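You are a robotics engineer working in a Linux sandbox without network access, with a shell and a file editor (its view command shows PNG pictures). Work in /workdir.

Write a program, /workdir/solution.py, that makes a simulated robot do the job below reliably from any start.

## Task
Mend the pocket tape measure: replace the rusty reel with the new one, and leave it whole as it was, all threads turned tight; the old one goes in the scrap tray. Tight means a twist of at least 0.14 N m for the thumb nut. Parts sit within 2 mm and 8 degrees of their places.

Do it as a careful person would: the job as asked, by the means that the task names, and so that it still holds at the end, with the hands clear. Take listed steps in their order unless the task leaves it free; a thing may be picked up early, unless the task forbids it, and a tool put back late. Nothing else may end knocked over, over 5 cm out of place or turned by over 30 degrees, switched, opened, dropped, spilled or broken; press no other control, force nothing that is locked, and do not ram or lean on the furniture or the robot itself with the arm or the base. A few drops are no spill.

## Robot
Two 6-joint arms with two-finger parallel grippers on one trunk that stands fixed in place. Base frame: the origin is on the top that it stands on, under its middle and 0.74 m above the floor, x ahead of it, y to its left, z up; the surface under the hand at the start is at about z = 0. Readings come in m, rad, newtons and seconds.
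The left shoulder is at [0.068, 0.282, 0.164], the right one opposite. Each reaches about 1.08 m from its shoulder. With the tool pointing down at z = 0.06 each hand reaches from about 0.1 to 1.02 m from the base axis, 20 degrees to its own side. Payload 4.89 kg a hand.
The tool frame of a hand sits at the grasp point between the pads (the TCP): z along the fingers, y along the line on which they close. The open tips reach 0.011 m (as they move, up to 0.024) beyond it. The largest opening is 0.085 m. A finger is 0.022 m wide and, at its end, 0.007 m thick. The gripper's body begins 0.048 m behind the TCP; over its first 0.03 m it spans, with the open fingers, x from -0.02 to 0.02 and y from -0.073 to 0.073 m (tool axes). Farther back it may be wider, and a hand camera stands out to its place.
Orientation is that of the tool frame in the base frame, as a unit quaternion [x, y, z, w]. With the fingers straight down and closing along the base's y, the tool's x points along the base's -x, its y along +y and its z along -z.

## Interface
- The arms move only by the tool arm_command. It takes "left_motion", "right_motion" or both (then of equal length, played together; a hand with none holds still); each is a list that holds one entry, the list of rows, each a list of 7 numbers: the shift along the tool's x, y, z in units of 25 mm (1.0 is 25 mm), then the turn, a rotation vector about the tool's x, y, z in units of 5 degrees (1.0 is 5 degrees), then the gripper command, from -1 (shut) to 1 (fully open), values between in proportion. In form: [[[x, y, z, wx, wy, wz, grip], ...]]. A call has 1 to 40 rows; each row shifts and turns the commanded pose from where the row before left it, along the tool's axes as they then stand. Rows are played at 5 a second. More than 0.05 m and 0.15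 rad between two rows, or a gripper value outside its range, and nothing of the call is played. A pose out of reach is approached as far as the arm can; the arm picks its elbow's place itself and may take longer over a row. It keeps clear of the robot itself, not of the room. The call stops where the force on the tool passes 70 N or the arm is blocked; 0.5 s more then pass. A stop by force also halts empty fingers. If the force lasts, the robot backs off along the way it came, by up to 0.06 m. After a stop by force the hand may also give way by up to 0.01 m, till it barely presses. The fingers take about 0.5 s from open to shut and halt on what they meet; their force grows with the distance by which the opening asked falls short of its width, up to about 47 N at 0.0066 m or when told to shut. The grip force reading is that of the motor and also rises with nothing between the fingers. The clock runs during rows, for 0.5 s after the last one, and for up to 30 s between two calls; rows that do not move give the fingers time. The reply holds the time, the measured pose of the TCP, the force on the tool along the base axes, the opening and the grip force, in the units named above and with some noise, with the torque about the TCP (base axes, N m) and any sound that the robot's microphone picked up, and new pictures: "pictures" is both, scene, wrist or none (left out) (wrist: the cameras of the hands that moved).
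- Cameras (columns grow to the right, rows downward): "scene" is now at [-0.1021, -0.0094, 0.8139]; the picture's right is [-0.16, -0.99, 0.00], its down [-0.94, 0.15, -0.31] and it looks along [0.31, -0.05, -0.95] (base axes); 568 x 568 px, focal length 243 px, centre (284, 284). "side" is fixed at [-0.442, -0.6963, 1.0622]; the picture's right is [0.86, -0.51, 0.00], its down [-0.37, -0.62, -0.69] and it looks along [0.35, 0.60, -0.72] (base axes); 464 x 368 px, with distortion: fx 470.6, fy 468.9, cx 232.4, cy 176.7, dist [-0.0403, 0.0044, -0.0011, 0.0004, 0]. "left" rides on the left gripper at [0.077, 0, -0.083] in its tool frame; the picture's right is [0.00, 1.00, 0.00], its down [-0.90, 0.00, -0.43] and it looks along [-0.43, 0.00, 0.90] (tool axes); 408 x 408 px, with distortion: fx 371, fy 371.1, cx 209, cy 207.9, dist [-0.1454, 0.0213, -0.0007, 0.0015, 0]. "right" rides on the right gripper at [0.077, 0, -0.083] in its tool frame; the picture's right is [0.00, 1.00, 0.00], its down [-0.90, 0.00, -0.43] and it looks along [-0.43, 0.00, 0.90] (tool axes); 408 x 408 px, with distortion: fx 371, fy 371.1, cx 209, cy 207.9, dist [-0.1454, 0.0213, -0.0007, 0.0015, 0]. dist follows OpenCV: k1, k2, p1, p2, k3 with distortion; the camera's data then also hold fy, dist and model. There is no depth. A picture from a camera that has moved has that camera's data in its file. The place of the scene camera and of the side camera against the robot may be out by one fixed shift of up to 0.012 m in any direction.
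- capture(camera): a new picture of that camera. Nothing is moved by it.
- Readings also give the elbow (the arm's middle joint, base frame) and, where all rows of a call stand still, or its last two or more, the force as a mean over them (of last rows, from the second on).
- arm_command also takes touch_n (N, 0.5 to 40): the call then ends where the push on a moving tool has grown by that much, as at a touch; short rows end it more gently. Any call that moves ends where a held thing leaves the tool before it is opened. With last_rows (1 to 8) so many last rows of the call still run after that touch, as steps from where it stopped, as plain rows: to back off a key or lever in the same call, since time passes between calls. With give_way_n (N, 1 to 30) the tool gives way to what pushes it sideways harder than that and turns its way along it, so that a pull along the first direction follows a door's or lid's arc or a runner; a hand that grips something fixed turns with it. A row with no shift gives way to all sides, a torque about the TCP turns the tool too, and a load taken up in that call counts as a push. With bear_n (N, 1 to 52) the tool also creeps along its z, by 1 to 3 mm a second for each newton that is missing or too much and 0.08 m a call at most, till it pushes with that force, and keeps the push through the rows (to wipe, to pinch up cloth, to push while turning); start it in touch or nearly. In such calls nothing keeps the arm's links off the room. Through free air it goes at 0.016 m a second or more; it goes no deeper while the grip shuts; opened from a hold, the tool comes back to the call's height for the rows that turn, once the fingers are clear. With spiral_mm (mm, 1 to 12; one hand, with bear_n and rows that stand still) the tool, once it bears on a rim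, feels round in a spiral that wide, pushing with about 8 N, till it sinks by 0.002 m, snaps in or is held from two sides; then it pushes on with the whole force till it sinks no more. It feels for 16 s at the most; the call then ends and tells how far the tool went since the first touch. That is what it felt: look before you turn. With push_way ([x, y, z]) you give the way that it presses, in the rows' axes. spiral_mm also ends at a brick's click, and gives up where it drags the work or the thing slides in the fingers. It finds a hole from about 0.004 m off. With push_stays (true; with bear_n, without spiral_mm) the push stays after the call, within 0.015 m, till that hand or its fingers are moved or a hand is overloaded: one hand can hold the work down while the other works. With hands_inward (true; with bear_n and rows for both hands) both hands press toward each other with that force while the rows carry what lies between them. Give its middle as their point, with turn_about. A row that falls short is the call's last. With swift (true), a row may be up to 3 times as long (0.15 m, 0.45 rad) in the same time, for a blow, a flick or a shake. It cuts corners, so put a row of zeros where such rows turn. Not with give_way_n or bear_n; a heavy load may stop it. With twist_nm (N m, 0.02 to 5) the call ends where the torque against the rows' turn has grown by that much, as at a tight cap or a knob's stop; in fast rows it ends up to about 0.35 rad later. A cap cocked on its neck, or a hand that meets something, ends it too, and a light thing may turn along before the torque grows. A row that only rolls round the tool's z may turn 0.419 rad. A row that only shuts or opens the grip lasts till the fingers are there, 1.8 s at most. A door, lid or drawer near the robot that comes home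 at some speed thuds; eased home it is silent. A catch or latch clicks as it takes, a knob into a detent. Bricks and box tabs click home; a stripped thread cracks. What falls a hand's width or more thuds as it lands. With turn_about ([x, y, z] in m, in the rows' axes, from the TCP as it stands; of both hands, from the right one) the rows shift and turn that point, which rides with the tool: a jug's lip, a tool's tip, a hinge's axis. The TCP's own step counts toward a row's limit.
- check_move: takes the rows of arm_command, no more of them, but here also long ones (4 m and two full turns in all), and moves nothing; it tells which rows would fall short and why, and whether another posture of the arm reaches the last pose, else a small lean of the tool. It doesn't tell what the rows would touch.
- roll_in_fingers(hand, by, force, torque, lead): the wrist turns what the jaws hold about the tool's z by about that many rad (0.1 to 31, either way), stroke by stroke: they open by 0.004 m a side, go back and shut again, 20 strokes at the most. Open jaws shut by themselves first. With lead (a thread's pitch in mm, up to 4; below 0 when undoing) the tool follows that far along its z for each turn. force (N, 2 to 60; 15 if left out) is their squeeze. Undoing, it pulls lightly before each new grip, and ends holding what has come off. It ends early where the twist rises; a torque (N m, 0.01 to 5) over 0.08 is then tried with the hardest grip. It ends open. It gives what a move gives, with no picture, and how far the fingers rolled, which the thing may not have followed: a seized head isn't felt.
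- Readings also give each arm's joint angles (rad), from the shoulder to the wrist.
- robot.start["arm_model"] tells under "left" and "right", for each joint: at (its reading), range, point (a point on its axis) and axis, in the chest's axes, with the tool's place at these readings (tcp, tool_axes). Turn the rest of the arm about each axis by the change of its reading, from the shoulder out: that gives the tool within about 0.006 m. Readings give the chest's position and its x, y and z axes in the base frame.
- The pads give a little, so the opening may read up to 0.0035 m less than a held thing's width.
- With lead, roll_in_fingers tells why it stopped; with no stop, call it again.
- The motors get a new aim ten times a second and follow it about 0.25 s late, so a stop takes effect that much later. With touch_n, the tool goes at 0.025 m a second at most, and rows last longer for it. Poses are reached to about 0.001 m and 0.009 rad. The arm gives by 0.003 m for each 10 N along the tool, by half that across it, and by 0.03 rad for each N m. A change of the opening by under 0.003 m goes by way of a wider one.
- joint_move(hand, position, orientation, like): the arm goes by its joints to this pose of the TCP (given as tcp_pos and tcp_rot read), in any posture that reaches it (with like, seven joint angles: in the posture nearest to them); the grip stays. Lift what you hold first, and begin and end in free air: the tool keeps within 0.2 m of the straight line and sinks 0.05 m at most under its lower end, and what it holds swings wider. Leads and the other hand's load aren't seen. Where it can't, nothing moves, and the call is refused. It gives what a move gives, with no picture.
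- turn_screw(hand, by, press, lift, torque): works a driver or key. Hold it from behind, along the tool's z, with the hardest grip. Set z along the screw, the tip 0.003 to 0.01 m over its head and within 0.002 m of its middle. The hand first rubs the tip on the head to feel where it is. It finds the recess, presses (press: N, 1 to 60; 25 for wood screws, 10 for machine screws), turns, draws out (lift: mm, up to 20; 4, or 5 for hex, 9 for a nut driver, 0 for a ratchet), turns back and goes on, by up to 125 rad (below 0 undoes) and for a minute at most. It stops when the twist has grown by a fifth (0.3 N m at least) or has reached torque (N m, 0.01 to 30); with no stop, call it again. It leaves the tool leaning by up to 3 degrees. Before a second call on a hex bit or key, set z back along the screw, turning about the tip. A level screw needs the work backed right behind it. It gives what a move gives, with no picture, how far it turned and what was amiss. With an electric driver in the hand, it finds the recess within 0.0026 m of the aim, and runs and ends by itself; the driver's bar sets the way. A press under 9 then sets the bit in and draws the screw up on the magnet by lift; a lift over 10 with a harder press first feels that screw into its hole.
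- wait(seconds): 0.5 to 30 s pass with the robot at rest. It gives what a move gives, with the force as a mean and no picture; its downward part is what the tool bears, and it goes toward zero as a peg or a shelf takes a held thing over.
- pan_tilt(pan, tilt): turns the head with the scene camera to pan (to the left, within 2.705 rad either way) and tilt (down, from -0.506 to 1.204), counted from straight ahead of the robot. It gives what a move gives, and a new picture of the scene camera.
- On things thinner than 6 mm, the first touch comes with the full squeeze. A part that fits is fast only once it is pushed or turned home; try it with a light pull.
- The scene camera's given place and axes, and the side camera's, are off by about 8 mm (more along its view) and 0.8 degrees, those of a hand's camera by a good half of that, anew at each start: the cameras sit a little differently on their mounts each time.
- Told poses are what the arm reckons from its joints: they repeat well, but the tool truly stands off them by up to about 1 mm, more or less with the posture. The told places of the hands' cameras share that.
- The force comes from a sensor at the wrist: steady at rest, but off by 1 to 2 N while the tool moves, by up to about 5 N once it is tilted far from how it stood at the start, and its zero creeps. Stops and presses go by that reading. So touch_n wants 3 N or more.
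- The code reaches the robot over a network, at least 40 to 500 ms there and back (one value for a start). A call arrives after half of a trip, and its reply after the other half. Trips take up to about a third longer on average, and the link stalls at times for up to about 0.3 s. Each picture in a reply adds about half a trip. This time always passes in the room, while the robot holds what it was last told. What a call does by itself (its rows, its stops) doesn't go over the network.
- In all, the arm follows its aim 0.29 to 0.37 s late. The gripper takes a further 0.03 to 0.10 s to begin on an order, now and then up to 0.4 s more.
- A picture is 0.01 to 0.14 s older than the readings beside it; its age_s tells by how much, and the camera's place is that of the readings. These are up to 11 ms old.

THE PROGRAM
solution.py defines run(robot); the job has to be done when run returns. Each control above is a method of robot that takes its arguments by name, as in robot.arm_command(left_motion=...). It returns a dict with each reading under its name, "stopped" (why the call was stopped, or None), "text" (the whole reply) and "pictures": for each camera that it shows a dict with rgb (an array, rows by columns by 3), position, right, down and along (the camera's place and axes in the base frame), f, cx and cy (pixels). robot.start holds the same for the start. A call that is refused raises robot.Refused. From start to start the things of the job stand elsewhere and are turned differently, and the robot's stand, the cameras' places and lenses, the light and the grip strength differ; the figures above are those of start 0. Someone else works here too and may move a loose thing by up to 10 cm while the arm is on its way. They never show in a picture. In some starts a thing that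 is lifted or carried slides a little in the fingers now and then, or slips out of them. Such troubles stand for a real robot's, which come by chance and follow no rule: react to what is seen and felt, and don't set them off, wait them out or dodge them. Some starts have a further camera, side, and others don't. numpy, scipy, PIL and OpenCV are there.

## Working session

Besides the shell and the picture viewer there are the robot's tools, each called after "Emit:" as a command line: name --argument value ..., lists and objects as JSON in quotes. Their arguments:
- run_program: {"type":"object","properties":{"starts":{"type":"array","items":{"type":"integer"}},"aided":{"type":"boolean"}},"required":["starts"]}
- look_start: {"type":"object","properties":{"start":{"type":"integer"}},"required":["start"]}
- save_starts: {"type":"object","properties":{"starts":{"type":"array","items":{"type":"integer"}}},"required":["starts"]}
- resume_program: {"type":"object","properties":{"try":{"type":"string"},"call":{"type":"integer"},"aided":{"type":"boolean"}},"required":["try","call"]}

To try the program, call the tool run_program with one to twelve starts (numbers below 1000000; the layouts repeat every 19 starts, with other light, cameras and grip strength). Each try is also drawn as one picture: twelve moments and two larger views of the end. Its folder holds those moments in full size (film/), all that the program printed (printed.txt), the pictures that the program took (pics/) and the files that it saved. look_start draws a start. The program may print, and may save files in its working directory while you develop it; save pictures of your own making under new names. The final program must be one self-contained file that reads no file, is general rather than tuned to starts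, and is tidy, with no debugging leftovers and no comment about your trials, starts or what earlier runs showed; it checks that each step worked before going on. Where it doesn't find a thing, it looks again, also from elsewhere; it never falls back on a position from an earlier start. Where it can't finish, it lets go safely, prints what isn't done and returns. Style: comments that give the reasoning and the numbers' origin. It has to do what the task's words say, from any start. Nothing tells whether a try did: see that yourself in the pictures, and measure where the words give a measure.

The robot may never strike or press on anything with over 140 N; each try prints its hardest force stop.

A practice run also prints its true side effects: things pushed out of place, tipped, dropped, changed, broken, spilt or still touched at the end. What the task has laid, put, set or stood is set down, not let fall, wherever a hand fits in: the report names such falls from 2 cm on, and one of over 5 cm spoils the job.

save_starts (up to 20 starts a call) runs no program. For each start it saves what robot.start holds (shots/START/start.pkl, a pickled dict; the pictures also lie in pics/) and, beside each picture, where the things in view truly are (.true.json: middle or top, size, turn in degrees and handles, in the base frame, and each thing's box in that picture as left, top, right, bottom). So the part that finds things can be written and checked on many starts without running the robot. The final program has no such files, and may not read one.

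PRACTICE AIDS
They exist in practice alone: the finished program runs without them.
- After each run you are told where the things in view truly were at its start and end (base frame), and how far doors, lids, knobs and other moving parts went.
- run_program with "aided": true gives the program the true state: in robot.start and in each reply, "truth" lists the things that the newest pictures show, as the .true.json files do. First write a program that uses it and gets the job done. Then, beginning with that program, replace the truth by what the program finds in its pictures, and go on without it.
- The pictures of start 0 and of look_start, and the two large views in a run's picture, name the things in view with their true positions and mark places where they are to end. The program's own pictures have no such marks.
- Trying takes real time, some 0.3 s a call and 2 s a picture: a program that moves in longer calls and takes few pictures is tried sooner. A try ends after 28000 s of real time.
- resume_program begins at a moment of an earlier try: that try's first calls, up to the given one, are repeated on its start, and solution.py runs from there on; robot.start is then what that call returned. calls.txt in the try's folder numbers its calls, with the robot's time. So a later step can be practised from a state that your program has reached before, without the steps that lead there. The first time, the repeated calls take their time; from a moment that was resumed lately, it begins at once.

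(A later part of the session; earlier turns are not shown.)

```bash
cd /workdir && cat src/c_vision.py
```

```text
# --------------------------------------------------------------------------------------
# Seeing. A place is (x, y, z of the foot, yaw, tilt about x, tilt about y). A part's frame
# has its origin on the post's axis and x along the tape's tail. Sizes are measured in
# rectified pictures of the hand cameras.
# --------------------------------------------------------------------------------------

X, Y, Z, YAW, TILT_X, TILT_Y = range(6)

POST_TOP, CASE_FLOOR, CASE_RIM, CASE_LIP = 0.034, 0.003, 0.011, 0.0133
COVER_HEIGHT, REEL_HEIGHT, NUT_HEIGHT = 0.014, 0.018, 0.011
NUT_SEAT = CASE_RIM + COVER_HEIGHT
TRAY_FLOOR, TRAY_RIM = 0.004, 0.026
# Case and cover: a round of 20 degree facets that runs out into a square corner.
SHELL = np.r_[0.0287 * unit(rad(np.arange(30.0, 271, 20)))[:, :2], [[0.0307, -0.0287], [0.0307, 0.0035]]]
TAIL = np.array([[0.016, -0.0234], [0.034, -0.0234], [0.034, -0.0218], [0.016, -0.0218]])


def circle(radius, count=48):
    normals = unit(np.linspace(0, 2 * np.pi, count, endpoint=False))
    return radius * normals, normals


def polygon(corners, spacing=0.003):
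    """Points along a counter-clockwise outline, away from its corners, with outward normals."""
    corners = np.c_[corners, np.zeros(len(corners))]
    points, normals = [], []
    for a, b in zip(corners, np.roll(corners, -1, 0)):
        length = np.linalg.norm(b - a)
        for t in np.linspace(0, 1, int(length / spacing) + 2)[1:-1]:
            points.append(a + t * (b - a))
            normals.append(np.cross(b - a, UP) / length)
    return np.array(points), np.array(normals)


def inside(outline, wall):
    points, normals = outline
    return points - wall * normals, -normals


def at_heights(points, *heights):
    return np.concatenate([points + z * UP for z in heights])


def corner_of(outline):
    return outline[0][np.linalg.norm(outline[0], axis=1) > 0.032]


@dataclass
class Look:
    """How a part shows from above."""
    top: float      # the height over its foot at which the rings are laid
    rings: list     # (colour, inner radius, outer radius, wanted there or not): these find it
    marks: tuple    # (colour, points) that lie off its round body: these tell its yaw
    edges: list     # (outline, low z, high z, shade that falls across it): these measure it


def cover_look(foot):
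    top = foot + COVER_HEIGHT
    return Look(top, [("label", 0.0145, 0.021, True), ("dark", 0.0245, 0.0275, True)],
                ("black", at_heights(corner_of(inside(polygon(SHELL), 0.002)), top)),
                [(circle(0.0232, 72), top, top, "orange"), (polygon(SHELL), top - 0.0039, top, "cool")])


TAIL_MARKS = at_heights(polygon(TAIL, 0.002)[0], 0.006, 0.01, 0.015)
CASE_MARKS = ("yellow", at_heights(corner_of(inside(polygon(SHELL), 0.0015)), 0.008, CASE_RIM))
CASE_EDGE = (polygon(SHELL), 0.0018, 0.0113, "orange")
REEL_TOP = CASE_FLOOR + REEL_HEIGHT
HUB = circle(0.0143)
NEW_RINGS = [("yellow", 0.016, 0.021, True), ("pale", 0.006, 0.009, True), ("pale", 0.009, 0.0125, True)]
RUSTY_RINGS = [("rust", 0.016, 0.021, True), ("grey", 0.006, 0.012, True)]

COVER, CLOSED_CASE = cover_look(0), cover_look(CASE_RIM)
NEW_REEL = Look(REEL_HEIGHT, NEW_RINGS, ("yellow", TAIL_MARKS),
                [(HUB, REEL_HEIGHT, REEL_HEIGHT, "blue"), (circle(0.0225), 0.0024, 0.0167, "orange"),
                 (polygon(TAIL, 0.001), 0.0034, 0.0163, "orange")])
RUSTY_REEL = Look(REEL_HEIGHT, RUSTY_RINGS, ("rust", TAIL_MARKS),
                  [(inside(HUB, 0), REEL_HEIGHT, REEL_HEIGHT, "reddish")])
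EMPTY_CASE = Look(0.008, [("yellow", 0.0245, 0.0285, True), ("black", 0.008, 0.018, True)], CASE_MARKS,
                  [(inside(polygon(SHELL), 0.003), CASE_FLOOR, CASE_LIP, "orange"), CASE_EDGE])
RUSTY_IN_CASE = Look(REEL_TOP, RUSTY_RINGS, CASE_MARKS, [(inside(HUB, 0), REEL_TOP, REEL_TOP, "reddish"), CASE_EDGE])
NEW_IN_CASE = Look(REEL_TOP, NEW_RINGS, CASE_MARKS, [(HUB, REEL_TOP, REEL_TOP, "blue"), CASE_EDGE])
NUT = Look(NUT_HEIGHT, [("grey", 0.004, 0.009, True), ("bare", 0.019, 0.025, True)], None,
           [(circle(0.0096), NUT_HEIGHT, NUT_HEIGHT, "blue"),
            (inside(circle(0.003, 20), 0), NUT_HEIGHT, NUT_HEIGHT, "blue")])
SCRAP_TRAY = Look(0.015, [("red", 0.03, 0.06, True), ("red", 0.06, 0.075, True), ("red", 0.095, 0.11, False)],
                  None, [])


def ramp(value, none, full):
    return np.clip((value - none) / (full - none), 0, 1)


def table_colour(rgb):
    """The commonest colour near that of the wood; dividing by it cancels light and colour cast."""
    pixels = rgb[::4, ::4].reshape(-1, 3)
    hues, hue = np.log(pixels[:, :2] / pixels[:, 1:]), np.array([0.21, 0.37])
    colour = np.array([135.0, 110.0, 76.0])
    for reach in (0.15, 0.1, 0.07, 0.07):
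        near = np.linalg.norm(hues - hue, axis=1) < reach
        if near.mean() > 0.03:
            hue, colour = np.median(hues[near], 0), np.median(pixels[near], 0)
    return colour


class View:
    """One picture of a hand's camera."""

    def __init__(self, hand, picture=None):
        self.hand = hand
        self.picture = picture or hand.robot.capture(camera=hand.name)["pictures"][hand.name]
        self.tcp, self.tool = hand.position, hand.axes
        rgb = cv2.GaussianBlur(self.picture["rgb"].astype(np.float32), (0, 0), 0.8) + 4
        wood = table_colour(rgb)
        r, g, b = np.moveaxis(rgb / wood.astype(np.float32), -1, 0)
        # Against the wood at 0: yellow and orange 0.45 to 0.8, anything colourless -0.3 to -0.5.
        yellowness = 1 - b / g
        # Against the wood at 0: orange 0.13, rust 0.25, the red tray 0.6.
        redness = 1 - g / r
        yellow = ramp(yellowness, 0.25, 0.45) * ramp(redness, 0.45, 0.35)
        glare = ramp(r, 1.1, 1.35) * ramp(yellowness, -0.2, 0) * ramp(redness, 0.45, 0.35)
        self.maps = {
            "yellow": yellow,
            "label": np.maximum(yellow, glare),
            "rust": ramp(redness, 0.12, 0.2) * ramp(redness, 0.5, 0.4) * ramp(yellowness, 0.4, 0.3),
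            "red": ramp(redness, 0.35, 0.48),
            "grey": ramp(yellowness, -0.08, -0.22) * ramp(redness, 0.15, 0.05),
            "dark": ramp(r, 0.85, 0.45),
            "black": ramp(r, 0.85, 0.55) * ramp(yellowness, 0.1, -0.15),
            "pale": ramp(r, 0.8, 1.1) * ramp(yellowness, 0.1, -0.15),
            "bare": ramp(abs(yellowness - 0.04), 0.26, 0.18) * ramp(abs(redness - 0.02), 0.16, 0.11),
            # Edges are measured in plain sums of channels, which blur does not shift.
            "orange": r - b, "blue": b / 2, "reddish": 3 * (r - g), "cool": b - r * wood[0] / wood[2],
            "seen": np.ones_like(r)}
        width = hand.width
        for side in (-1, 1):
            self.hide(self.tcp + np.array([[x, side * y, z] for x in (-0.0125, 0.0125) for y, z in (
                (width / 2 - 0.001, tip_reach(width) + 0.001), (width / 2 + 0.01, tip_reach(width) + 0.001),
                (width / 2 - 0.001, -0.02), (width / 2 + 0.03, -0.02))]) @ self.tool.T)

    def frame(self, fix=None):
        """The camera's place and axes, corrected by a shift and a turn in its own axes."""
        fix = self.hand.camera_fix if fix is None else fix
        told = np.array([self.picture[axis] for axis in ("right", "down", "along")]).T
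        return self.picture["position"] + told @ fix[:3], told @ Rotation.from_rotvec(fix[3:]).as_matrix()

    def project(self, points, fix=None):
        origin, axes = self.frame(fix)
        x, y, depth = np.moveaxis((points - origin) @ axes, -1, 0)
        depth = np.maximum(depth, 1e-4)
        x, y = x / depth, y / depth
        k1, k2, p1, p2, k3 = self.picture.get("dist", np.zeros(5))
        r2 = np.minimum(x * x + y * y, 1)       # the lens model only holds inside the picture
        radial = 1 + r2 * (k1 + r2 * (k2 + r2 * k3))
        xy, xx, yy = np.clip([x * y, x * x, y * y], -1, 1)
        x, y = x * radial + 2 * p1 * xy + p2 * (r2 + 2 * xx), y * radial + 2 * p2 * xy + p1 * (r2 + 2 * yy)
        f = self.picture["f"]
        return np.stack([f * x + self.picture["cx"], self.picture.get("fy", f) * y + self.picture["cy"]], -1)

    def hide(self, points):
        """Take what a solid with these corners covers as not seen."""
        hull = cv2.convexHull(np.clip(self.project(points), -5000, 5000).astype(np.int32))
        cv2.fillConvexPoly(self.maps["seen"], hull, 0)

    def read(self, name, pixels):
        return map_coordinates(self.maps[name], [pixels[..., 1], pixels[..., 0]], order=1)

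    def sample(self, name, points):
        pixels = self.project(points)
        return self.read(name, pixels) * self.read("seen", pixels)


def to_base(points, place):
    return points @ (Rotation.from_rotvec([place[TILT_X], place[TILT_Y], 0]).as_matrix() @ spin(place[YAW])).T + place[:3]


def ground(centre, half, cell, z=0.0):
    steps = np.arange(-half, half + cell / 2, cell)
    x, y = np.meshgrid(centre[0] + steps, centre[1] + steps, indexing="ij")
    return np.stack([x, y, np.full_like(x, z)], -1)


def ring_kernel(inner, outer, cell):
    radius = np.linalg.norm(ground((0, 0), cell * np.ceil(outer / cell), cell), axis=-1)
    kernel = ((radius >= inner) & (radius <= outer)).astype(np.float32)
    return kernel / kernel.sum()


def detect(views, look, foot, centre, half, taken=()):
    """The likeliest place of a part within half of centre, and its score (0 to 1).

    Only what truly lies at that height falls on the same spot in all views.
    """
    cell = max(0.001, half / 300)
    grid = ground(centre, half, cell, foot + look.top)
    total, shown, table = 0, 0, 0
    for view in views:
        pixels = view.project(grid)
        score = seen = view.read("seen", pixels)
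        for colour, inner, outer, wanted in look.rings:
            share = cv2.filter2D(view.read(colour, pixels) * seen, -1, ring_kernel(inner, outer, cell))
            score = score * (share if wanted else 1 - share)
        total, shown = total + score, shown + seen
        table = np.maximum(table, view.read("bare", pixels) * seen)
    score = total / np.maximum(shown, 1)
    if half > 0.2:      # a wide search also sees the floor, where no wood of the table is near
        score *= ramp(cv2.filter2D(table, -1, ring_kernel(0.05, 0.12, cell)), 0.1, 0.3)
    for other in taken:
        score[np.linalg.norm(grid[..., :2] - other[:2], axis=-1) < 0.03] = 0
    best = grid.reshape(-1, 3)[score.argmax()]
    peak = (score >= 0.9 * score.max()) & (np.linalg.norm(grid - best, axis=-1) < 0.02)
    return np.r_[grid[peak].mean(0)[:2], foot, 0, 0, 0], float(score.max())


def find_yaw(views, look, place):
    yaws = rad(np.arange(0.0, 360, 2))
    colour, marks = look.marks
    points = np.array([marks @ spin(yaw).T for yaw in yaws]) + place[:3]
    score = sum(view.sample(colour, points).mean(1) for view in views)
    peak = (score >= 0.85 * score.max()) & (abs(wrap(yaws - yaws[score.argmax()])) < 0.3)
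    return np.angle(np.exp(1j * yaws[peak]).sum())


def match_edges(view, look, place, fix, reach):
    """For the points of a part's silhouettes: where the picture has an edge within reach (pixels)."""
    eye = view.frame(fix)[0]
    offsets = np.arange(-reach - 0.5, reach + 0.6, 0.25)
    matches = []
    for (points, normals), low, high, shade in look.edges:
        outward = normals @ spin(place[YAW]).T
        # A wall that faces the camera ends at its foot, one that faces away at its top.
        facing = ((eye - to_base(points, place)) * outward).sum(1) > 0
        points = points + np.where(facing, low, high)[:, None] * UP
        spots = to_base(points, place)
        pixels = view.project(spots, fix)
        tangent = view.project(spots + 0.001 * np.cross(UP, outward), fix) - pixels
        across = tangent[:, ::-1] * [-1, 1] / np.linalg.norm(tangent, axis=1)[:, None]
        across *= np.sign(((view.project(spots + 0.001 * outward, fix) - pixels) * across).sum(1))[:, None]
        line = pixels[:, None] + offsets[:, None] * across[:, None]
        fall = view.read(shade, line - 0.5 * across[:, None]) - view.read(shade, line + 0.5 * across[:, None])
        best = fall.argmax(1)
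        near = np.maximum(fall - 0.75 * fall.max(1)[:, None], 1e-9) * (abs(offsets - offsets[best, None]) < 1.5)
        found = pixels + across * ((near @ offsets) / near.sum(1))[:, None]
        weight = ramp(fall.max(1), 0.02, 0.1) * (abs(offsets[best]) <= reach)
        seen = view.read("seen", line).min(1) > 0.99
        matches.append([values[seen] for values in (points, found, across, weight)])
    return [np.concatenate(values) for values in zip(*matches)]


def fit(views, look, place, free, reaches=(6, 3, 2), with_camera=False):
    """Move the part's edges onto those in the views. Returns its place and the share that agree.

    with_camera also finds the camera's place on its mount, and keeps it.
    """
    free = list(free) + (list(range(6, 12)) if with_camera else [])
    values = np.r_[place, views[0].hand.camera_fix]
    # Lengths in m and angles in rad that would be no surprise; they only hold what the edges leave open.
    usual = np.array([0.02, 0.02, 0.02, 0.5, 0.5, 0.5, 0.008, 0.008, 0.012, 0.01, 0.01, 0.01])[free]
    first = np.r_[place, np.zeros(6)][free]

    def misses(trial):
        values[free] = trial
        return np.concatenate([((view.project(to_base(points, values), values[6:]) - found) * across).sum(1)
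                               for view, (points, found, across, _) in zip(views, matches)])

    for reach in reaches:
        matches = [match_edges(view, look, values, values[6:], reach) for view in views]
        weights = np.concatenate([match[3] for match in matches])
        if weights.sum() < 10:
            return place, 0.0
        result = least_squares(lambda trial: np.r_[misses(trial) * weights, (trial - first) / usual],
                               values[free], loss="cauchy", f_scale=reach / 5, x_scale=usual)
        agree = float(((abs(misses(result.x)) < 0.9) * weights).mean())
    if with_camera:
        views[0].hand.camera_fix = values[6:].copy()
    return values[:6].copy(), agree


def measure(views, look, place, free=(X, Y, YAW)):
    """From a rough place to a fine one."""
    if look.marks is None:
        return fit(views, look, place, [axis for axis in free if axis != YAW])
    place = place.copy()
    for _ in range(2):
        place[YAW] = find_yaw(views, look, place)
        place, agree = fit(views, look, place, free)
    return place, agree


def calibrate(views, look, place):
    """Find how the camera sits on its mount from several views of one part at a known height."""
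    hand = views[0].hand
    main_edge = Look(look.top, look.rings, look.marks, look.edges[:1])
    place = place.copy()
    place[YAW] = find_yaw(views, look, place) if look.marks else 0
    place, _ = fit(views, main_edge, place, (X, Y), (20, 12, 8, 5, 3), with_camera=True)
    place, _ = measure(views, look, place)
    place, agree = fit(views, look, place, (X, Y, YAW), (3, 2), with_camera=True)
    hand.calibrated = agree > 0.45
    if not hand.calibrated:
        hand.camera_fix = np.zeros(6)


def share(views, colour, points):
    """How much of what is seen of these points has that colour."""
    return (sum(view.sample(colour, points).sum() for view in views)
            / (sum(view.sample("seen", points).sum() for view in views) + 1e-6))


def disc(place, inner, outer, z=0.0):
    points = ground(place, outer, 0.002, z).reshape(-1, 3)
    radius = np.linalg.norm(points[:, :2] - place[:2], axis=1)
    return points[(radius >= inner) & (radius <= outer)]


def floor_under(views, place):
    """The height of what a part lies on: the table or a tray, told by the colour around it."""
    around = disc(place, 0.026, 0.036)
    in_tray = share(views, "grey", around) + share(views, "red", around) > share(views, "bare", around)
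    return TRAY_FLOOR if in_tray else 0.0


def nut_shows(view, place):
    """The side of the nut that faces the camera is black; without it the label shows there."""
    points, normals = circle(0.0098)
    toward = view.frame()[0] - place[:3]
    facing = normals @ toward > 0.6 * np.linalg.norm(toward[:2])
    return share([view], "dark", at_heights(points[facing], NUT_SEAT + 0.007, NUT_SEAT + 0.009) + place[:3]) > 0.4


def leaflet_corners(leaflet):
    half_width, half_depth, height = LEAFLET + 0.005
    return to_base(np.array([[x, y, z] for x in (-half_width, half_width) for y, z in (
        (-half_depth, 0), (half_depth, 0), (half_depth, height))]), np.r_[leaflet[:2], 0, leaflet[2], 0, 0])


def find_leaflet(views):
    """The leaflet's foot is a straight step from wood to paper, with printed paper rising behind it."""
    half_width, half_depth, height = LEAFLET
    cell = 0.003
    grid = ground((0, 0), 0.55, cell)
    seen = sum(view.sample("seen", grid) for view in views)
    maps = [(sum(view.sample(name, grid) for view in views) / np.maximum(seen, 0.01)).astype(np.float32)
            for name in ("blue", "bare", "seen")]
    face = np.array([[x, (2 * t - 1) * half_depth, t * height]
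                     for x in np.linspace(-0.2, 0.2, 21) for t in np.linspace(0.05, 0.6, 12)])
    middle, best = (len(grid) - 1) / 2, (0.15, None)
    for yaw in rad(np.arange(-180.0, 180, 2)):
        # Rows of the turned maps run along the leaflet's x, columns along its y.
        turn = cv2.getRotationMatrix2D((middle, middle), -np.degrees(yaw), 1)
        blue, bare, known = (cv2.warpAffine(image, turn, image.shape) for image in maps)
        step = ramp(np.roll(blue, -1, 1) - np.roll(blue, 1, 1), 0.03, 0.2) * np.roll(bare, 3, 1)
        votes = (step - 0.4) * (np.roll(known, -1, 1) * np.roll(known, 1, 1) > 0.99)
        votes = cv2.blur(votes.astype(np.float32), (1, int(2 * half_width / cell)))
        row, column = np.unravel_index(votes.argmax(), votes.shape)
        centre = spin(yaw) @ [(row - middle) * cell, (column - middle) * cell + half_depth, 0]
        points = to_base(face, np.r_[centre, yaw, 0, 0])
        score = (votes.max() * ramp(share(views, "pale", points), 0.15, 0.4)
                 * ramp(share(views, "dark", points), 0.02, 0.08))
        if score > best[0]:
            best = (score, np.r_[centre[:2], yaw])
    return best[1]
```

```bash
cd /workdir && cat src/d_job.py
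```

```text
# --------------------------------------------------------------------------------------
# Handling the parts.
# --------------------------------------------------------------------------------------

@dataclass
class Grip:
    """How a part is held from above."""
    height: float       # of the TCP over the part's foot
    width: float        # what the opening then reads
    opening: float      # to pass over it
    turns: np.ndarray   # tool yaws against the part's that suit, the best first
    radius: float       # of the part with all that stands out


ANY_TURN = rad(np.arange(0.0, 360, 15))
# The fingertips stay 4 mm over the nut's foot.
NUT_GRIP = Grip(0.0285, 0.0192, 0.034, ANY_TURN, 0.012)
# Pairs of facets face each other at these yaws.
COVER_GRIP = Grip(0.024, 0.0575, 0.074, rad([-50, -30, 130, 150, -10, 170]), 0.043)
# The fingertips stay over the case's lip, and these yaws keep them off the tail.
REEL_GRIP = Grip(0.0338, 0.0445, 0.062, rad([-50, -35, -65, -20, -80, 130, 145, 115, 160, 100]), 0.048)
BY_NUT = Grip(NUT_SEAT + NUT_GRIP.height, 0.0192, 0.034, ANY_TURN, 0.048)
BY_POST = Grip(0.052, 0.005, 0.025, ANY_TURN, 0.048)

LOOK_OPENING = 0.074        # the fingers are out of the camera's way
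CAMERA_OUT, CAMERA_UP = 0.077, 0.083
CARRY = 0.04                # a carried part's foot: just over the post, so a slip is a short fall
STAND_BACK = 0.05           # from this far behind its goal the camera sees past what is carried
# Where the right hand surveys from, as (x, y, yaw); the left hand mirrors it.
SURVEY = [(0.2, -0.2, -90), (0.22, 0.08, -90), (0.22, 0.2, 0), (0.22, -0.12, 0)]


class Part:
    def __init__(self, name, looks, grip=None):
        self.name, self.looks, self.grip = name, looks, grip
        self.look = looks[0]
        self.place = None       # where it was last seen or put
        self.apart = False      # it lies by itself, not on the case
        self.blocked = []       # tool yaws at which the fingers did not get down to it


def distance(a, b):
    return float(np.linalg.norm(np.subtract(a[:2], b[:2])))


def longest_run(yaws, clear):
    runs = [run for run in np.split(np.arange(len(yaws)), np.flatnonzero(np.diff(clear.astype(int))) + 1)
            if clear[run[0]]]
    return yaws[max(runs, key=len)] if runs else yaws[:0]


def stand_back(state):
    return pose(state[:3] - STAND_BACK * unit(state[3]), state[2] + CARRY, *state[3:])


class Bench:
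    """The table with its loose things, and one hand at a time that looks at them and moves them."""

    def __init__(self, robot):
        self.hands = make_hands(robot)
        self.hand = self.hands[1]
        self.case = Part("tape measure", [CLOSED_CASE], BY_NUT)
        self.nut = Part("thumb nut", [NUT], NUT_GRIP)
        self.cover = Part("cover", [COVER], COVER_GRIP)
        self.rusty = Part("rusty reel", [RUSTY_REEL], REEL_GRIP)
        self.new = Part("new reel", [NEW_REEL], REEL_GRIP)
        self.tray = Part("scrap tray", [SCRAP_TRAY])
        self.case.apart = self.new.apart = True
        self.table = ground((0.15, 0), 0.4, 0.005)
        self.bare = None        # where the table was seen bare
        self.view = None        # the last close view
        self.held, self.held_at, self.held_agree = None, None, 0

    def use(self, hand):
        if hand is not self.hand:
            self.hand.park()
            self.hand = hand
            hand.to_gate()

    def others(self, part):
        return [other for other in (self.case, self.nut, self.cover, self.rusty, self.new)
                if other is not part and other.apart and other.place is not None]

    # ---- looking
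    def hide_leaflet(self, view):
        leaflet = self.hand.leaflet
        if leaflet is not None and view.tcp[2] > 0.15:
            corners = leaflet_corners(leaflet)
            origin, axes = view.frame()
            if ((corners - origin) @ axes[:, 2]).min() > 0.01:
                view.hide(corners)
        return view

    def survey(self):
        """Views of all the table from high up; they also tell where the leaflet stands and what is bare."""
        hand, views = self.hand, []
        hand.opening = FULL_OPENING
        if hand.state[2] < TRAVEL_Z - 0.01:
            hand.to_gate()
        for x, y, yaw in SURVEY:
            xy = (x, -hand.side * y)
            yaws = hand.yaws(xy, rad(1))
            hand.travel(pose(xy, TRAVEL_Z, yaws[abs(wrap(yaws + hand.side * rad(yaw))).argmin()]), TRAVEL_Z)
            views.append(View(hand))
        if hand.leaflet is None:
            hand.leaflet = hand.other.leaflet = find_leaflet(views)
        views = [self.hide_leaflet(view) for view in views]
        self.bare = np.max([view.sample("bare", self.table) for view in views], 0)
        return views

    def viewpoints(self, xy, lowest):
        """The lowest states from which the camera has a free view of xy, all at one height and slant."""
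        hand = self.hand
        for z in [z for z in (HOVER_Z, 0.11, 0.15, 0.21, 0.27, TRAVEL_Z) if z >= lowest]:
            best = []
            for slant in rad([28, 15, 38]):
                ahead = CAMERA_OUT - (z + CAMERA_UP - 0.015) * np.tan(slant)
                states = np.array([pose(xy[:2] - ahead * unit(yaw)[:2], z, yaw) for yaw in hand.yaws(xy, rad(10))])
                eyes = states[:, :3] + CAMERA_OUT * unit(states[:, 3]) + CAMERA_UP * UP
                sight = np.linspace(eyes, np.tile([*xy[:2], 0.015], (len(eyes), 1)), 16)[:12]
                free = np.min([segment_distance(sight, np.array(a), np.array(b)).min(0) - r for a, b, r in MAST], 0)
                states = states[(hand.clearance(states, LOOK_OPENING) > 0.004) & (free > 0.012)]
                best = states if len(states) > len(best) + 6 or not len(best) else best
            if len(best) >= 4:
                return best
        raise Trouble(f"the {hand.name} hand has no view of {np.round(xy[:2], 2)}")

    def look(self, xy, lowest=HOVER_Z, turn=0.0):
        """A view of xy, from about the present yaw or from one that differs by turn."""
        hand, states = self.hand, self.viewpoints(xy, lowest)
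        hand.opening = LOOK_OPENING
        hand.travel(states[abs(abs(states[:, 3] - hand.state[3]) - turn).argmin()])
        return self.hide_leaflet(View(hand))

    def rough(self, views, part, centre, half, wrong=()):
        """(score, look, place) for each way in which the part may show, the likeliest first."""
        taken = [other.place for other in self.others(part)] + list(wrong) if part.grip else []
        found = [(look, *detect(views, look, 0.0, centre, half, taken)) for look in part.looks]
        return sorted(((score, look, place) for look, place, score in found if score > 0.2), key=lambda f: -f[0])

    def calibrate(self, view, part, look, place):
        """Walk the camera round a part, high and low, until it is known how the camera sits."""
        hand, views = self.hand, [view]
        states = self.viewpoints(place, HOVER_Z)
        states = states[np.linspace(0.1 * len(states), 0.9 * len(states) - 1, 4).astype(int)]
        for state in states if abs(states[0, 3] - hand.state[3]) < abs(states[-1, 3] - hand.state[3]) else states[::-1]:
            hand.travel(state)
            views.append(View(hand))
        views.append(self.look(place, states[0, 2] + 0.06, rad(60)))
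        found = [detect([view], look, place[Z], place, 0.03) for view in views]
        if np.median([score for _, score in found]) > 0.3:
            calibrate(views, look, np.median([place for place, _ in found], 0))

    def close_look(self, part, turn):
        """Measure the part near where it is thought to be, following it if it lies off to a side."""
        for _ in range(4):
            view = self.view = self.look(part.place, turn=turn)
            found = self.rough([view], part, part.place, 0.14)
            if not found:
                return False
            for _, _, place in found:
                place[Z] = 0.0 if part is self.case else floor_under([view], place)
            if not self.hand.calibrated and distance(found[0][2], part.place) < 0.03:
                self.calibrate(view, part, *found[0][1:])
                if not self.hand.calibrated:
                    return False
                turn = 0.0
                continue
            fits = [(*measure([view], look, detect([view], look, place[Z], place, 0.02)[0]), look, score)
                    for score, look, place in found]
            place, agree, look, score = max(fits, key=lambda f: f[1] + 0.3 * f[3])
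            if agree < 0.4:
                place = found[0][2]
            moved = distance(place, part.place)
            if agree < 0.4 and moved < 0.025:
                return False
            part.place, turn = place, 0.0
            if moved < 0.025:
                part.look = look
                return True
        return False

    def locate(self, part):
        """Find a part exactly. Where it is not where it was, search ever wider, with both hands."""
        last, wrong = part.place, []
        for search in ("close", "close", "near", "near", "survey", "again", "other hand", "again"):
            if search == "other hand":
                self.use(self.hand.other)
                wrong = []
            if search == "near" and last is not None:
                found = self.rough([self.look(last, 0.21, rad(100))], part, last, 0.19, wrong)
            elif search in ("survey", "other hand", "again"):
                views = views if search == "again" else self.survey()
                found = self.rough(views, part, (0.12, 0), 0.42, wrong)
            else:
                found = [(1, None, last)] if last is not None else []
            if found:
                part.place = found[0][2]
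                if self.close_look(part, rad(70) if wrong else 0.0):
                    return
                wrong.append(found[0][2] if search != "close" else np.full(2, np.inf))
        part.place = last
        raise Trouble(f"the {part.name} was not found")

    def locate_tray(self):
        """The tray is too large for a close view, and a few mm are of no matter."""
        for search in ("near", "near", "survey", "other hand"):
            if search == "other hand":
                self.use(self.hand.other)
            if search == "near" and self.tray.place is not None:
                found = self.rough([self.look(self.tray.place, 0.21)], self.tray, self.tray.place, 0.19)
            else:
                found = self.rough(self.survey(), self.tray, (0.12, 0), 0.42)
            if found:
                settled = self.tray.place is not None and distance(found[0][2], self.tray.place) < 0.03
                self.tray.place = found[0][2]
                if settled or search != "near":
                    return
        raise Trouble("the scrap tray was not found")

    # ---- choosing
    def room(self, hand, xy):
        """The share of all yaws at which the hand can work at xy and look at it past a load."""
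        states = np.array([pose(xy, COVER_GRIP.height, yaw) for yaw in hand.yaws(xy, rad(20))])
        behind = hand.clearance([stand_back(state) for state in states], 0.06, hand.other.park_state())
        return float(((hand.column_clearance(states, LOOK_OPENING) > 0.002) & (behind > 0.002)).mean())

    def free_spot(self, part, near, hands):
        """A bare spot, clear of the other parts, that is close to near and roomy for all these hands."""
        radius = max(part.grip.radius + 0.008, 0.03)
        free = cv2.filter2D(self.bare, -1, ring_kernel(0, radius, 0.005), borderType=cv2.BORDER_CONSTANT) > 0.95
        spots = self.table[::3, ::3][free[::3, ::3]]
        for other in self.others(part) + [self.tray] * (self.tray.place is not None):
            apart = radius + (other.grip.radius + 0.015 if other.grip else 0.09)
            spots = spots[np.linalg.norm(spots[:, :2] - other.place[:2], axis=1) > apart]
        best = (-np.inf, None)
        for spot in sorted(spots, key=lambda spot: distance(spot, near)):
            cost = 2 * distance(spot, near)
            if 0.85 - cost <= best[0]:
                break
            room = min(self.room(hand, spot) for hand in hands)
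            if room > 0.2 and min(room, 0.85) - cost > best[0]:
                best = (min(room, 0.85) - cost, spot)
        if best[1] is None:
            raise Trouble(f"no free spot for the {part.name}")
        return best[1]

    def grip_states(self, hand, grip, place, turns, lean):
        """The states that hold a part at place, and the clearance of each."""
        middle = hand.pan(place) + np.pi
        yaws = middle + wrap(turns - middle)
        reach = tip_reach(grip.width)
        # A leaning hand keeps its fingertips where they were, and a little higher for their lower corner.
        tip = place[:3] + (grip.height - reach + 0.005 * abs(np.sin(lean))) * UP
        tcps = tip - reach * tool_axes(yaws, np.full_like(yaws, lean))[..., 2]
        states = np.c_[tcps, yaws, np.full_like(yaws, lean)]
        return states, hand.column_clearance(states, grip.opening)

    def way(self, hand, part, goal, lean=0.0):
        """The best pair of states to take a part and to put it at goal (x, y, z and perhaps yaw), or None."""
        grip, free_yaw = part.grip, len(goal) == 3
        takes, take_room = self.grip_states(hand, grip, part.place, part.place[YAW] + grip.turns, lean)
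        puts, put_room = self.grip_states(hand, grip, goal, ANY_TURN if free_yaw else goal[YAW] + grip.turns, lean)
        if part is not self.case:
            behind = [stand_back(state) for state in puts]
            put_room = np.minimum(put_room, hand.clearance(behind, grip.width, hand.other.park_state()))
        take_room -= 0.003 * len(part.blocked)
        for yaw in part.blocked:
            take_room[abs(wrap(takes[:, 3] - yaw)) < 0.2] = -1
        room = np.minimum(take_room[:, None], put_room)
        if not free_yaw:
            room[~np.eye(len(room), dtype=bool)] = -1
        rank = 0 if grip.turns is ANY_TURN else np.arange(len(takes))[:, None]
        turning = abs(takes[:, 3:4] - puts[:, 3]) + abs(takes[:, 3:4] - hand.state[3])
        merit = np.where(room > 0, np.minimum(room, 0.015) - 0.001 * rank - 0.0004 * turning, -np.inf)
        take, put = np.unravel_index(merit.argmax(), merit.shape)
        return (takes[take], puts[put]) if room[take, put] > 0 else None

    # ---- taking and putting
    def held_place(self, tcp=None, yaw=None):
        """Where the held part is, by the measured pose or for a given one."""
        tcp = self.hand.position if tcp is None else tcp
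        yaw = self.hand.unwrapped_yaw(self.hand.axes) if yaw is None else yaw
        return np.r_[tcp + spin(yaw) @ self.held_at[:3], yaw + self.held_at[YAW], 0, 0]

    def note_held(self, place):
        yaw = self.hand.unwrapped_yaw(self.hand.axes)
        self.held_at = np.r_[spin(-yaw) @ (place[:3] - self.hand.position), wrap(place[YAW] - yaw)]

    def take(self, part, state):
        """Close the fingers on a part, and see how it sits in them while its height is still known."""
< truncated lines 292-388 >
...and, part, goal)
            if way:
                self.take(part, way[0])
                self.lift()
                return way[1]
            if self.way(self.hand.other, part, goal):
                self.use(self.hand.other)
            else:
                self.move_aside(part, self.case.place, self.hands)
        raise Trouble(f"the {part.name} cannot be brought where it belongs")


# --------------------------------------------------------------------------------------
# The job. The case is light and loose, so the hand that turns the nut also presses it on the
# table, whose friction then holds about 0.007 N m for each newton.
# --------------------------------------------------------------------------------------

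RUN_PRESS = 10              # holds against the free thread (0.03 N m); the nut slides in the pads from 13 N
LOOSEN_PRESS, TIGHTEN_PRESS = 35, 50
THREAD_TURNS, LOOSE_NUT = 6.1, 0.031    # it is off after that many turns, and then rests at this height
TIGHT = 0.14 + 0.03         # what the task asks, and twice the noise of the torque reading


class Job(Bench):
    def __init__(self, robot):
        super().__init__(robot)
        self.home = None            # where the tape measure lay
        self.nut_top = None         # TCP height at which shut fingers touched the seated nut
        self.turns_out = 0.0
        self.nut_on = True
        self.scrapped = self.renewed = self.jammed = self.tight = self.shifted = self.finished = False

    def begin(self):
        for hand in self.hands:
            hand.rise(TRAVEL_Z + 0.02, 0.045)
        self.hand.other.park()
        views = self.survey()
        for part in (self.new, self.case, self.tray):
            found = self.rough(views, part, (0.12, 0), 0.42)
            part.place = found[0][2] if found else None

    def inspect(self, part=None):
        """See where the case is and what is on it; a part named is on it and gets its place from it."""
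        self.locate(self.case)
        self.nut_on = self.case.look is CLOSED_CASE and nut_shows(self.view, self.case.place)
        self.case.grip = BY_NUT if self.nut_on else BY_POST
        self.renewed |= self.case.look is NEW_IN_CASE
        if self.home is None:
            self.home = self.case.place.copy()
        if part:
            part.place = self.seat(part)

    def seat(self, part):
        foot = {self.nut: LOOSE_NUT, self.cover: CASE_RIM}.get(part, CASE_FLOOR)
        return self.case.place + [0, 0, foot, 0, 0, 0]

    def step(self):
        """Look at the case, and do what its state calls for next."""
        if self.bare is None:
            self.begin()
        if self.case.place is not None and not self.hand.calibrated:
            self.use(self.roomier_hand())
        self.inspect()
        look = self.case.look
        if self.tight:
            self.put_back()
        elif self.room(self.roomier_hand(), self.case.place) < 0.55:
            self.shifted = True
            self.move_aside(self.case, self.case.place, refresh=lambda _: self.inspect())
        elif self.nut_on and self.room(self.hand, self.case.place) < 0.55:
            self.use(self.hand.other)
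        elif self.nut_on:
            self.screw_home() if self.renewed and not self.jammed else self.unscrew()
        elif look is CLOSED_CASE:
            self.fit_part(self.nut) if self.renewed and not self.jammed else self.take_cover_off()
        elif look is NEW_IN_CASE:
            self.jammed = False
            self.fit_part(self.cover)
        elif look is RUSTY_IN_CASE or not self.scrapped:
            self.scrap()
        else:
            self.fit_part(self.new)

    def roomier_hand(self):
        return max((self.hand, self.hand.other),
                   key=lambda hand: min(self.room(hand, self.case.place), 0.7) + 0.05 * (hand is self.hand))

    # ---- the nut
    def sweep(self):
        """The lowest and highest yaw between which the hand can turn on the nut."""
        yaws = self.hand.yaws(self.case.place)
        states = [pose(self.case.place, BY_NUT.height - 0.005, yaw) for yaw in yaws]
        yaws = longest_run(yaws, self.hand.column_clearance(states, BY_NUT.opening) > 0.002)
        if len(yaws) < 20:
            raise Trouble("no room to turn the nut")
        return yaws[0], yaws[-1]

    def grip_nut(self, yaw):
        hand = self.hand
        state = pose(self.case.place, BY_NUT.height + 0.0005, yaw)
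        hand.opening = BY_NUT.opening
        if hand.state[2] > state[2] + 0.008 or distance(hand.state, state) > 0.004:
            hand.travel(pose(state, HOVER_Z, yaw))
            if hand.run(hand.line(state, 0.004) + hand.still(), touch_n=5):
                raise Trouble("the fingers did not get down to the nut")
        else:
            hand.run(hand.line(pose(state, state[2], hand.state[3])) + hand.roll(yaw - hand.state[3]) + hand.still())
        hand.fingers(0)
        if abs(hand.width - BY_NUT.width) > 0.003:
            raise Trouble("the grip on the nut failed")

    def turn_nut(self, angle, press, step=0.41):
        """Turn while pressing; returns the twist against the turn at its end."""
        hand = self.hand
        missing = max(press - hand.push, 0)
        stopped = hand.run(hand.still(1 + int(np.sqrt(missing))) + hand.roll(angle, step), bear_n=press)
        if stopped:
            raise Trouble(f"turning the nut was stopped ({stopped})")
        return -np.sign(angle) * hand.reading("moment")[2]

    def release_nut(self):
        self.hand.unload()
        self.hand.fingers(BY_NUT.opening)

    def stroke_angle(self):
        """Strokes that are no multiple of a half turn centre the nut from ever other sides."""
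        low, high = self.sweep()
        return low, high, max(angle for angle in rad([90, 135, 225, 270, 315]) if angle <= high - low)

    def touch_nut(self):
        """The height at which shut fingers touch the top of the nut."""
        hand = self.hand
        hand.opening = 0
        hand.travel(pose(self.case.place, HOVER_Z, np.clip(hand.state[3], *self.sweep())))
        seated = NUT_SEAT + NUT_HEIGHT + tip_reach(0)
        touched = hand.feel_down(seated + 0.008, seated - 0.004)
        height = hand.position[2]
        hand.rise(HOVER_Z)
        if not touched:
            raise Trouble("the nut was not felt")
        return height

    def unscrew(self):
        hand, nut = self.hand, self.nut
        if self.nut_top is None:
            self.nut_top = self.touch_nut()
        low, high, angle = self.stroke_angle()
        press = TIGHTEN_PRESS if self.jammed else LOOSEN_PRESS
        while self.turns_out < THREAD_TURNS + 0.6:
            self.grip_nut(low)
            self.turn_nut(angle, press if self.turns_out < 0.5 else RUN_PRESS)
            self.release_nut()
            self.turns_out += angle / (2 * np.pi)
        nut.place = self.seat(nut)
        self.take(nut, pose(nut.place, LOOSE_NUT + NUT_GRIP.height, hand.state[3]))
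        # A short lift shows whether the case still hangs on the nut.
        hand.rise(hand.state[2] + 0.006, 0.003)
        view = View(hand)
        heights = [measure([view], CLOSED_CASE, self.case.place * [1, 1, 0, 1, 1, 1] + [0, 0, z, 0, 0, 0])[1]
                   for z in (0, 0.006)]
        if heights[1] > heights[0]:
            hand.feel_down(hand.state[2], hand.state[2] - 0.009)
            self.let_go()
            self.turns_out = 0.0
            raise Trouble("the nut was not off yet")
        self.case.looks = [CLOSED_CASE, RUSTY_IN_CASE, EMPTY_CASE, NEW_IN_CASE]
        self.lift()
        self.lay_aside(self.case.place)

    def screw_home(self):
        """Run the nut down until the case turns along with it, then tighten it and check its height."""
        hand = self.hand
        low, high, angle = self.stroke_angle()
        turned = 0.0
        while turned < THREAD_TURNS + 4:
            self.grip_nut(high)
            self.turn_nut(-angle, RUN_PRESS)
            self.release_nut()
            turned += angle / (2 * np.pi)
            self.turns_out = max(self.turns_out - angle / (2 * np.pi), 0)
            if self.turns_out < 1.2:
                before = self.case.place
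                place, agree = measure([View(hand)], CLOSED_CASE, before)
                if agree > 0.3:
                    self.case.place = place
                    if abs(wrap(place[YAW] - before[YAW])) > rad(35) and self.turns_out < 0.1:
                        break
        # Under a hard press the nut slides in the pads and the fingertips rub on the cover. Backing the
        # nut off measures that rub; what more it takes until the case slips is the twist on the nut.
        self.grip_nut(high - rad(60))
        rub = self.turn_nut(rad(60), TIGHTEN_PRESS, 0.15)
        twist = self.turn_nut(-min(high - low, rad(150)), TIGHTEN_PRESS, 0.12) - rub
        self.release_nut()
        hand.rise(HOVER_Z)
        self.inspect()
        if self.touch_nut() > self.nut_top + 0.0013:
            self.jammed = twist > TIGHT
            raise Trouble("the nut is not down")
        if twist < TIGHT:
            raise Trouble(f"the nut took only {twist:.2f} N m")
        self.tight = True

    # ---- the other parts
    def take_cover_off(self):
        self.cover.place, self.cover.apart = self.seat(self.cover), False
        self.move_aside(self.cover, self.case.place, refresh=self.inspect)

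    def tray_goal(self):
        return np.r_[self.tray.place[:2], TRAY_FLOOR]

    def scrap(self):
        rusty = self.rusty
        rusty.apart = self.case.look is not RUSTY_IN_CASE
        if rusty.apart:
            self.locate(rusty)
            self.scrapped = share([self.view], "red", disc(rusty.place, 0.026, 0.036)) > 0.5
            if self.scrapped:
                return
        self.locate_tray()
        if rusty.apart:
            put = self.fetch(rusty, self.tray_goal())
        else:
            rusty.place = self.seat(rusty)
            if not self.way(self.hand, rusty, self.tray_goal()) and self.way(self.hand.other, rusty, self.tray_goal()):
                self.use(self.hand.other)
            self.inspect(rusty)
            way = self.way(self.hand, rusty, self.tray_goal())
            if not way:
                return self.move_aside(rusty, self.tray.place, self.hands, self.inspect)
            self.take(rusty, way[0])
            self.lift()
            put = way[1]
        # With its tail the reel's middle lies off its axis.
        goal = self.tray_goal() - spin(put[3] + self.held_at[YAW]) @ [0.007, -0.005, 0]
        state = self.state_for(goal, put)
        view, _ = self.view_past_load(state)
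        if share([view], "red", disc(self.tray.place, 0, 0.05, TRAY_FLOOR)) < 0.85:
            raise Trouble("the scrap tray is no longer there")
        self.set_down(state)
        rusty.apart = True
        self.locate(rusty)
        self.scrapped = share([self.view], "red", disc(rusty.place, 0.026, 0.036)) > 0.5

    def fit_part(self, part):
        """Bring a part over the post and lower it to its seat."""
        part.apart = True
        size = 3 if part is self.nut else 6
        put = self.fetch(part, self.seat(part)[:size])
        hand = self.hand
        view, firm = self.view_past_load(self.state_for(self.seat(part)[:size], put))
        if not firm:
            raise Trouble(f"the {part.name} slid in the fingers")
        place, agree = fit([view], self.case.look, self.case.place, (X, Y, YAW), (10, 6, 3, 2))
        if agree < 0.4 or distance(place, self.case.place) > 0.006:
            raise Trouble("the case is no longer there")
        self.case.place = place
        seat = self.seat(part)[:size]
        state = self.state_for(seat, put)
        over_post = state[2] + POST_TOP + 0.002 - seat[Z]
        self.carry(pose(state, stand_back(state)[2] - seat[Z], state[3]))
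        for _ in range(3):
            hand.run(hand.line(pose(state, over_post, state[3]), 0.004) + hand.still())
            if distance(hand.position, state) < 0.0004:
                break
            hand.trust_readings(0.7)
            hand.rise(over_post + 0.004)
        hand.feel_down(over_post, state[2] - 0.003)
        if not hand.holding:
            raise Trouble(f"the {part.name} slipped out")
        if hand.position[2] > state[2] + 0.0012:
            hand.run(hand.still(5), bear_n=7)
        if hand.position[2] > state[2] + 0.0012:
            raise Trouble(f"the {part.name} stuck {1000 * (hand.position[2] - state[2]):.0f} mm over its seat")
        part.apart = False
        if part is self.nut:
            self.turns_out = THREAD_TURNS
        self.let_go()

    def put_back(self):
        """Lay the tape measure as it lay: tightening has turned it, and it may have been moved for room."""
        case = self.case
        goal = self.home if self.shifted else np.r_[case.place[:3], self.home[YAW], 0, 0]
        near = distance(goal, case.place) < 0.01
        miss = wrap(goal[YAW] - case.place[YAW])
        if near and abs(miss) < rad(8):
            self.finished = True
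            return
        for part_of_turn in (1, 0.5, 0):
            goal = np.r_[goal[:3], case.place[YAW] + part_of_turn * miss, 0, 0]
            way = self.way(self.hand, case, goal)
            if way:
                above = 0.004 if near else CARRY
                self.take(case, way[0])
                self.lift(above)
                return self.set_down(self.state_for(goal, way[1]), above)
        if not self.way(self.hand.other, case, goal):
            self.finished = True
        self.use(self.hand.other)

    # ---- the whole
    def make_safe(self):
        """Put down what is held and get the hand clear of the table."""
        hand = self.hand
        hand.unload()
        if self.held and hand.holding:
            self.lift()
            if hand.holding:
                return self.lay_aside(self.case.place)
        if self.held:
            self.held.place, self.held.apart = self.held_place(), True
        self.held, hand.load = None, 0.0
        if hand.opening == 0:
            hand.fingers(min(hand.width + 0.015, FULL_OPENING))
        hand.rise(HOVER_Z)

    def not_done(self):
        return [text for done, text in (
            (self.scrapped, "the rusty reel is not in the scrap tray"), (self.renewed, "the new reel is not in"),
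            (self.tight, "the tape measure is not screwed shut")) if not done]


def run(robot):
    job, troubles = Job(robot), 0
    for _ in range(60):
        try:
            if troubles and (job.held or job.hand.opening == 0 or job.hand.state[2] < HOVER_Z - 0.002):
                job.make_safe()
            job.step()
        except Trouble as trouble:
            print("Trouble:", trouble)
            troubles += 1
        if job.finished or troubles >= 6:
            break
    job.hand.to_gate()
    print("Not done: " + "; ".join(job.not_done()) if job.not_done() else "The tape measure is mended.")
```

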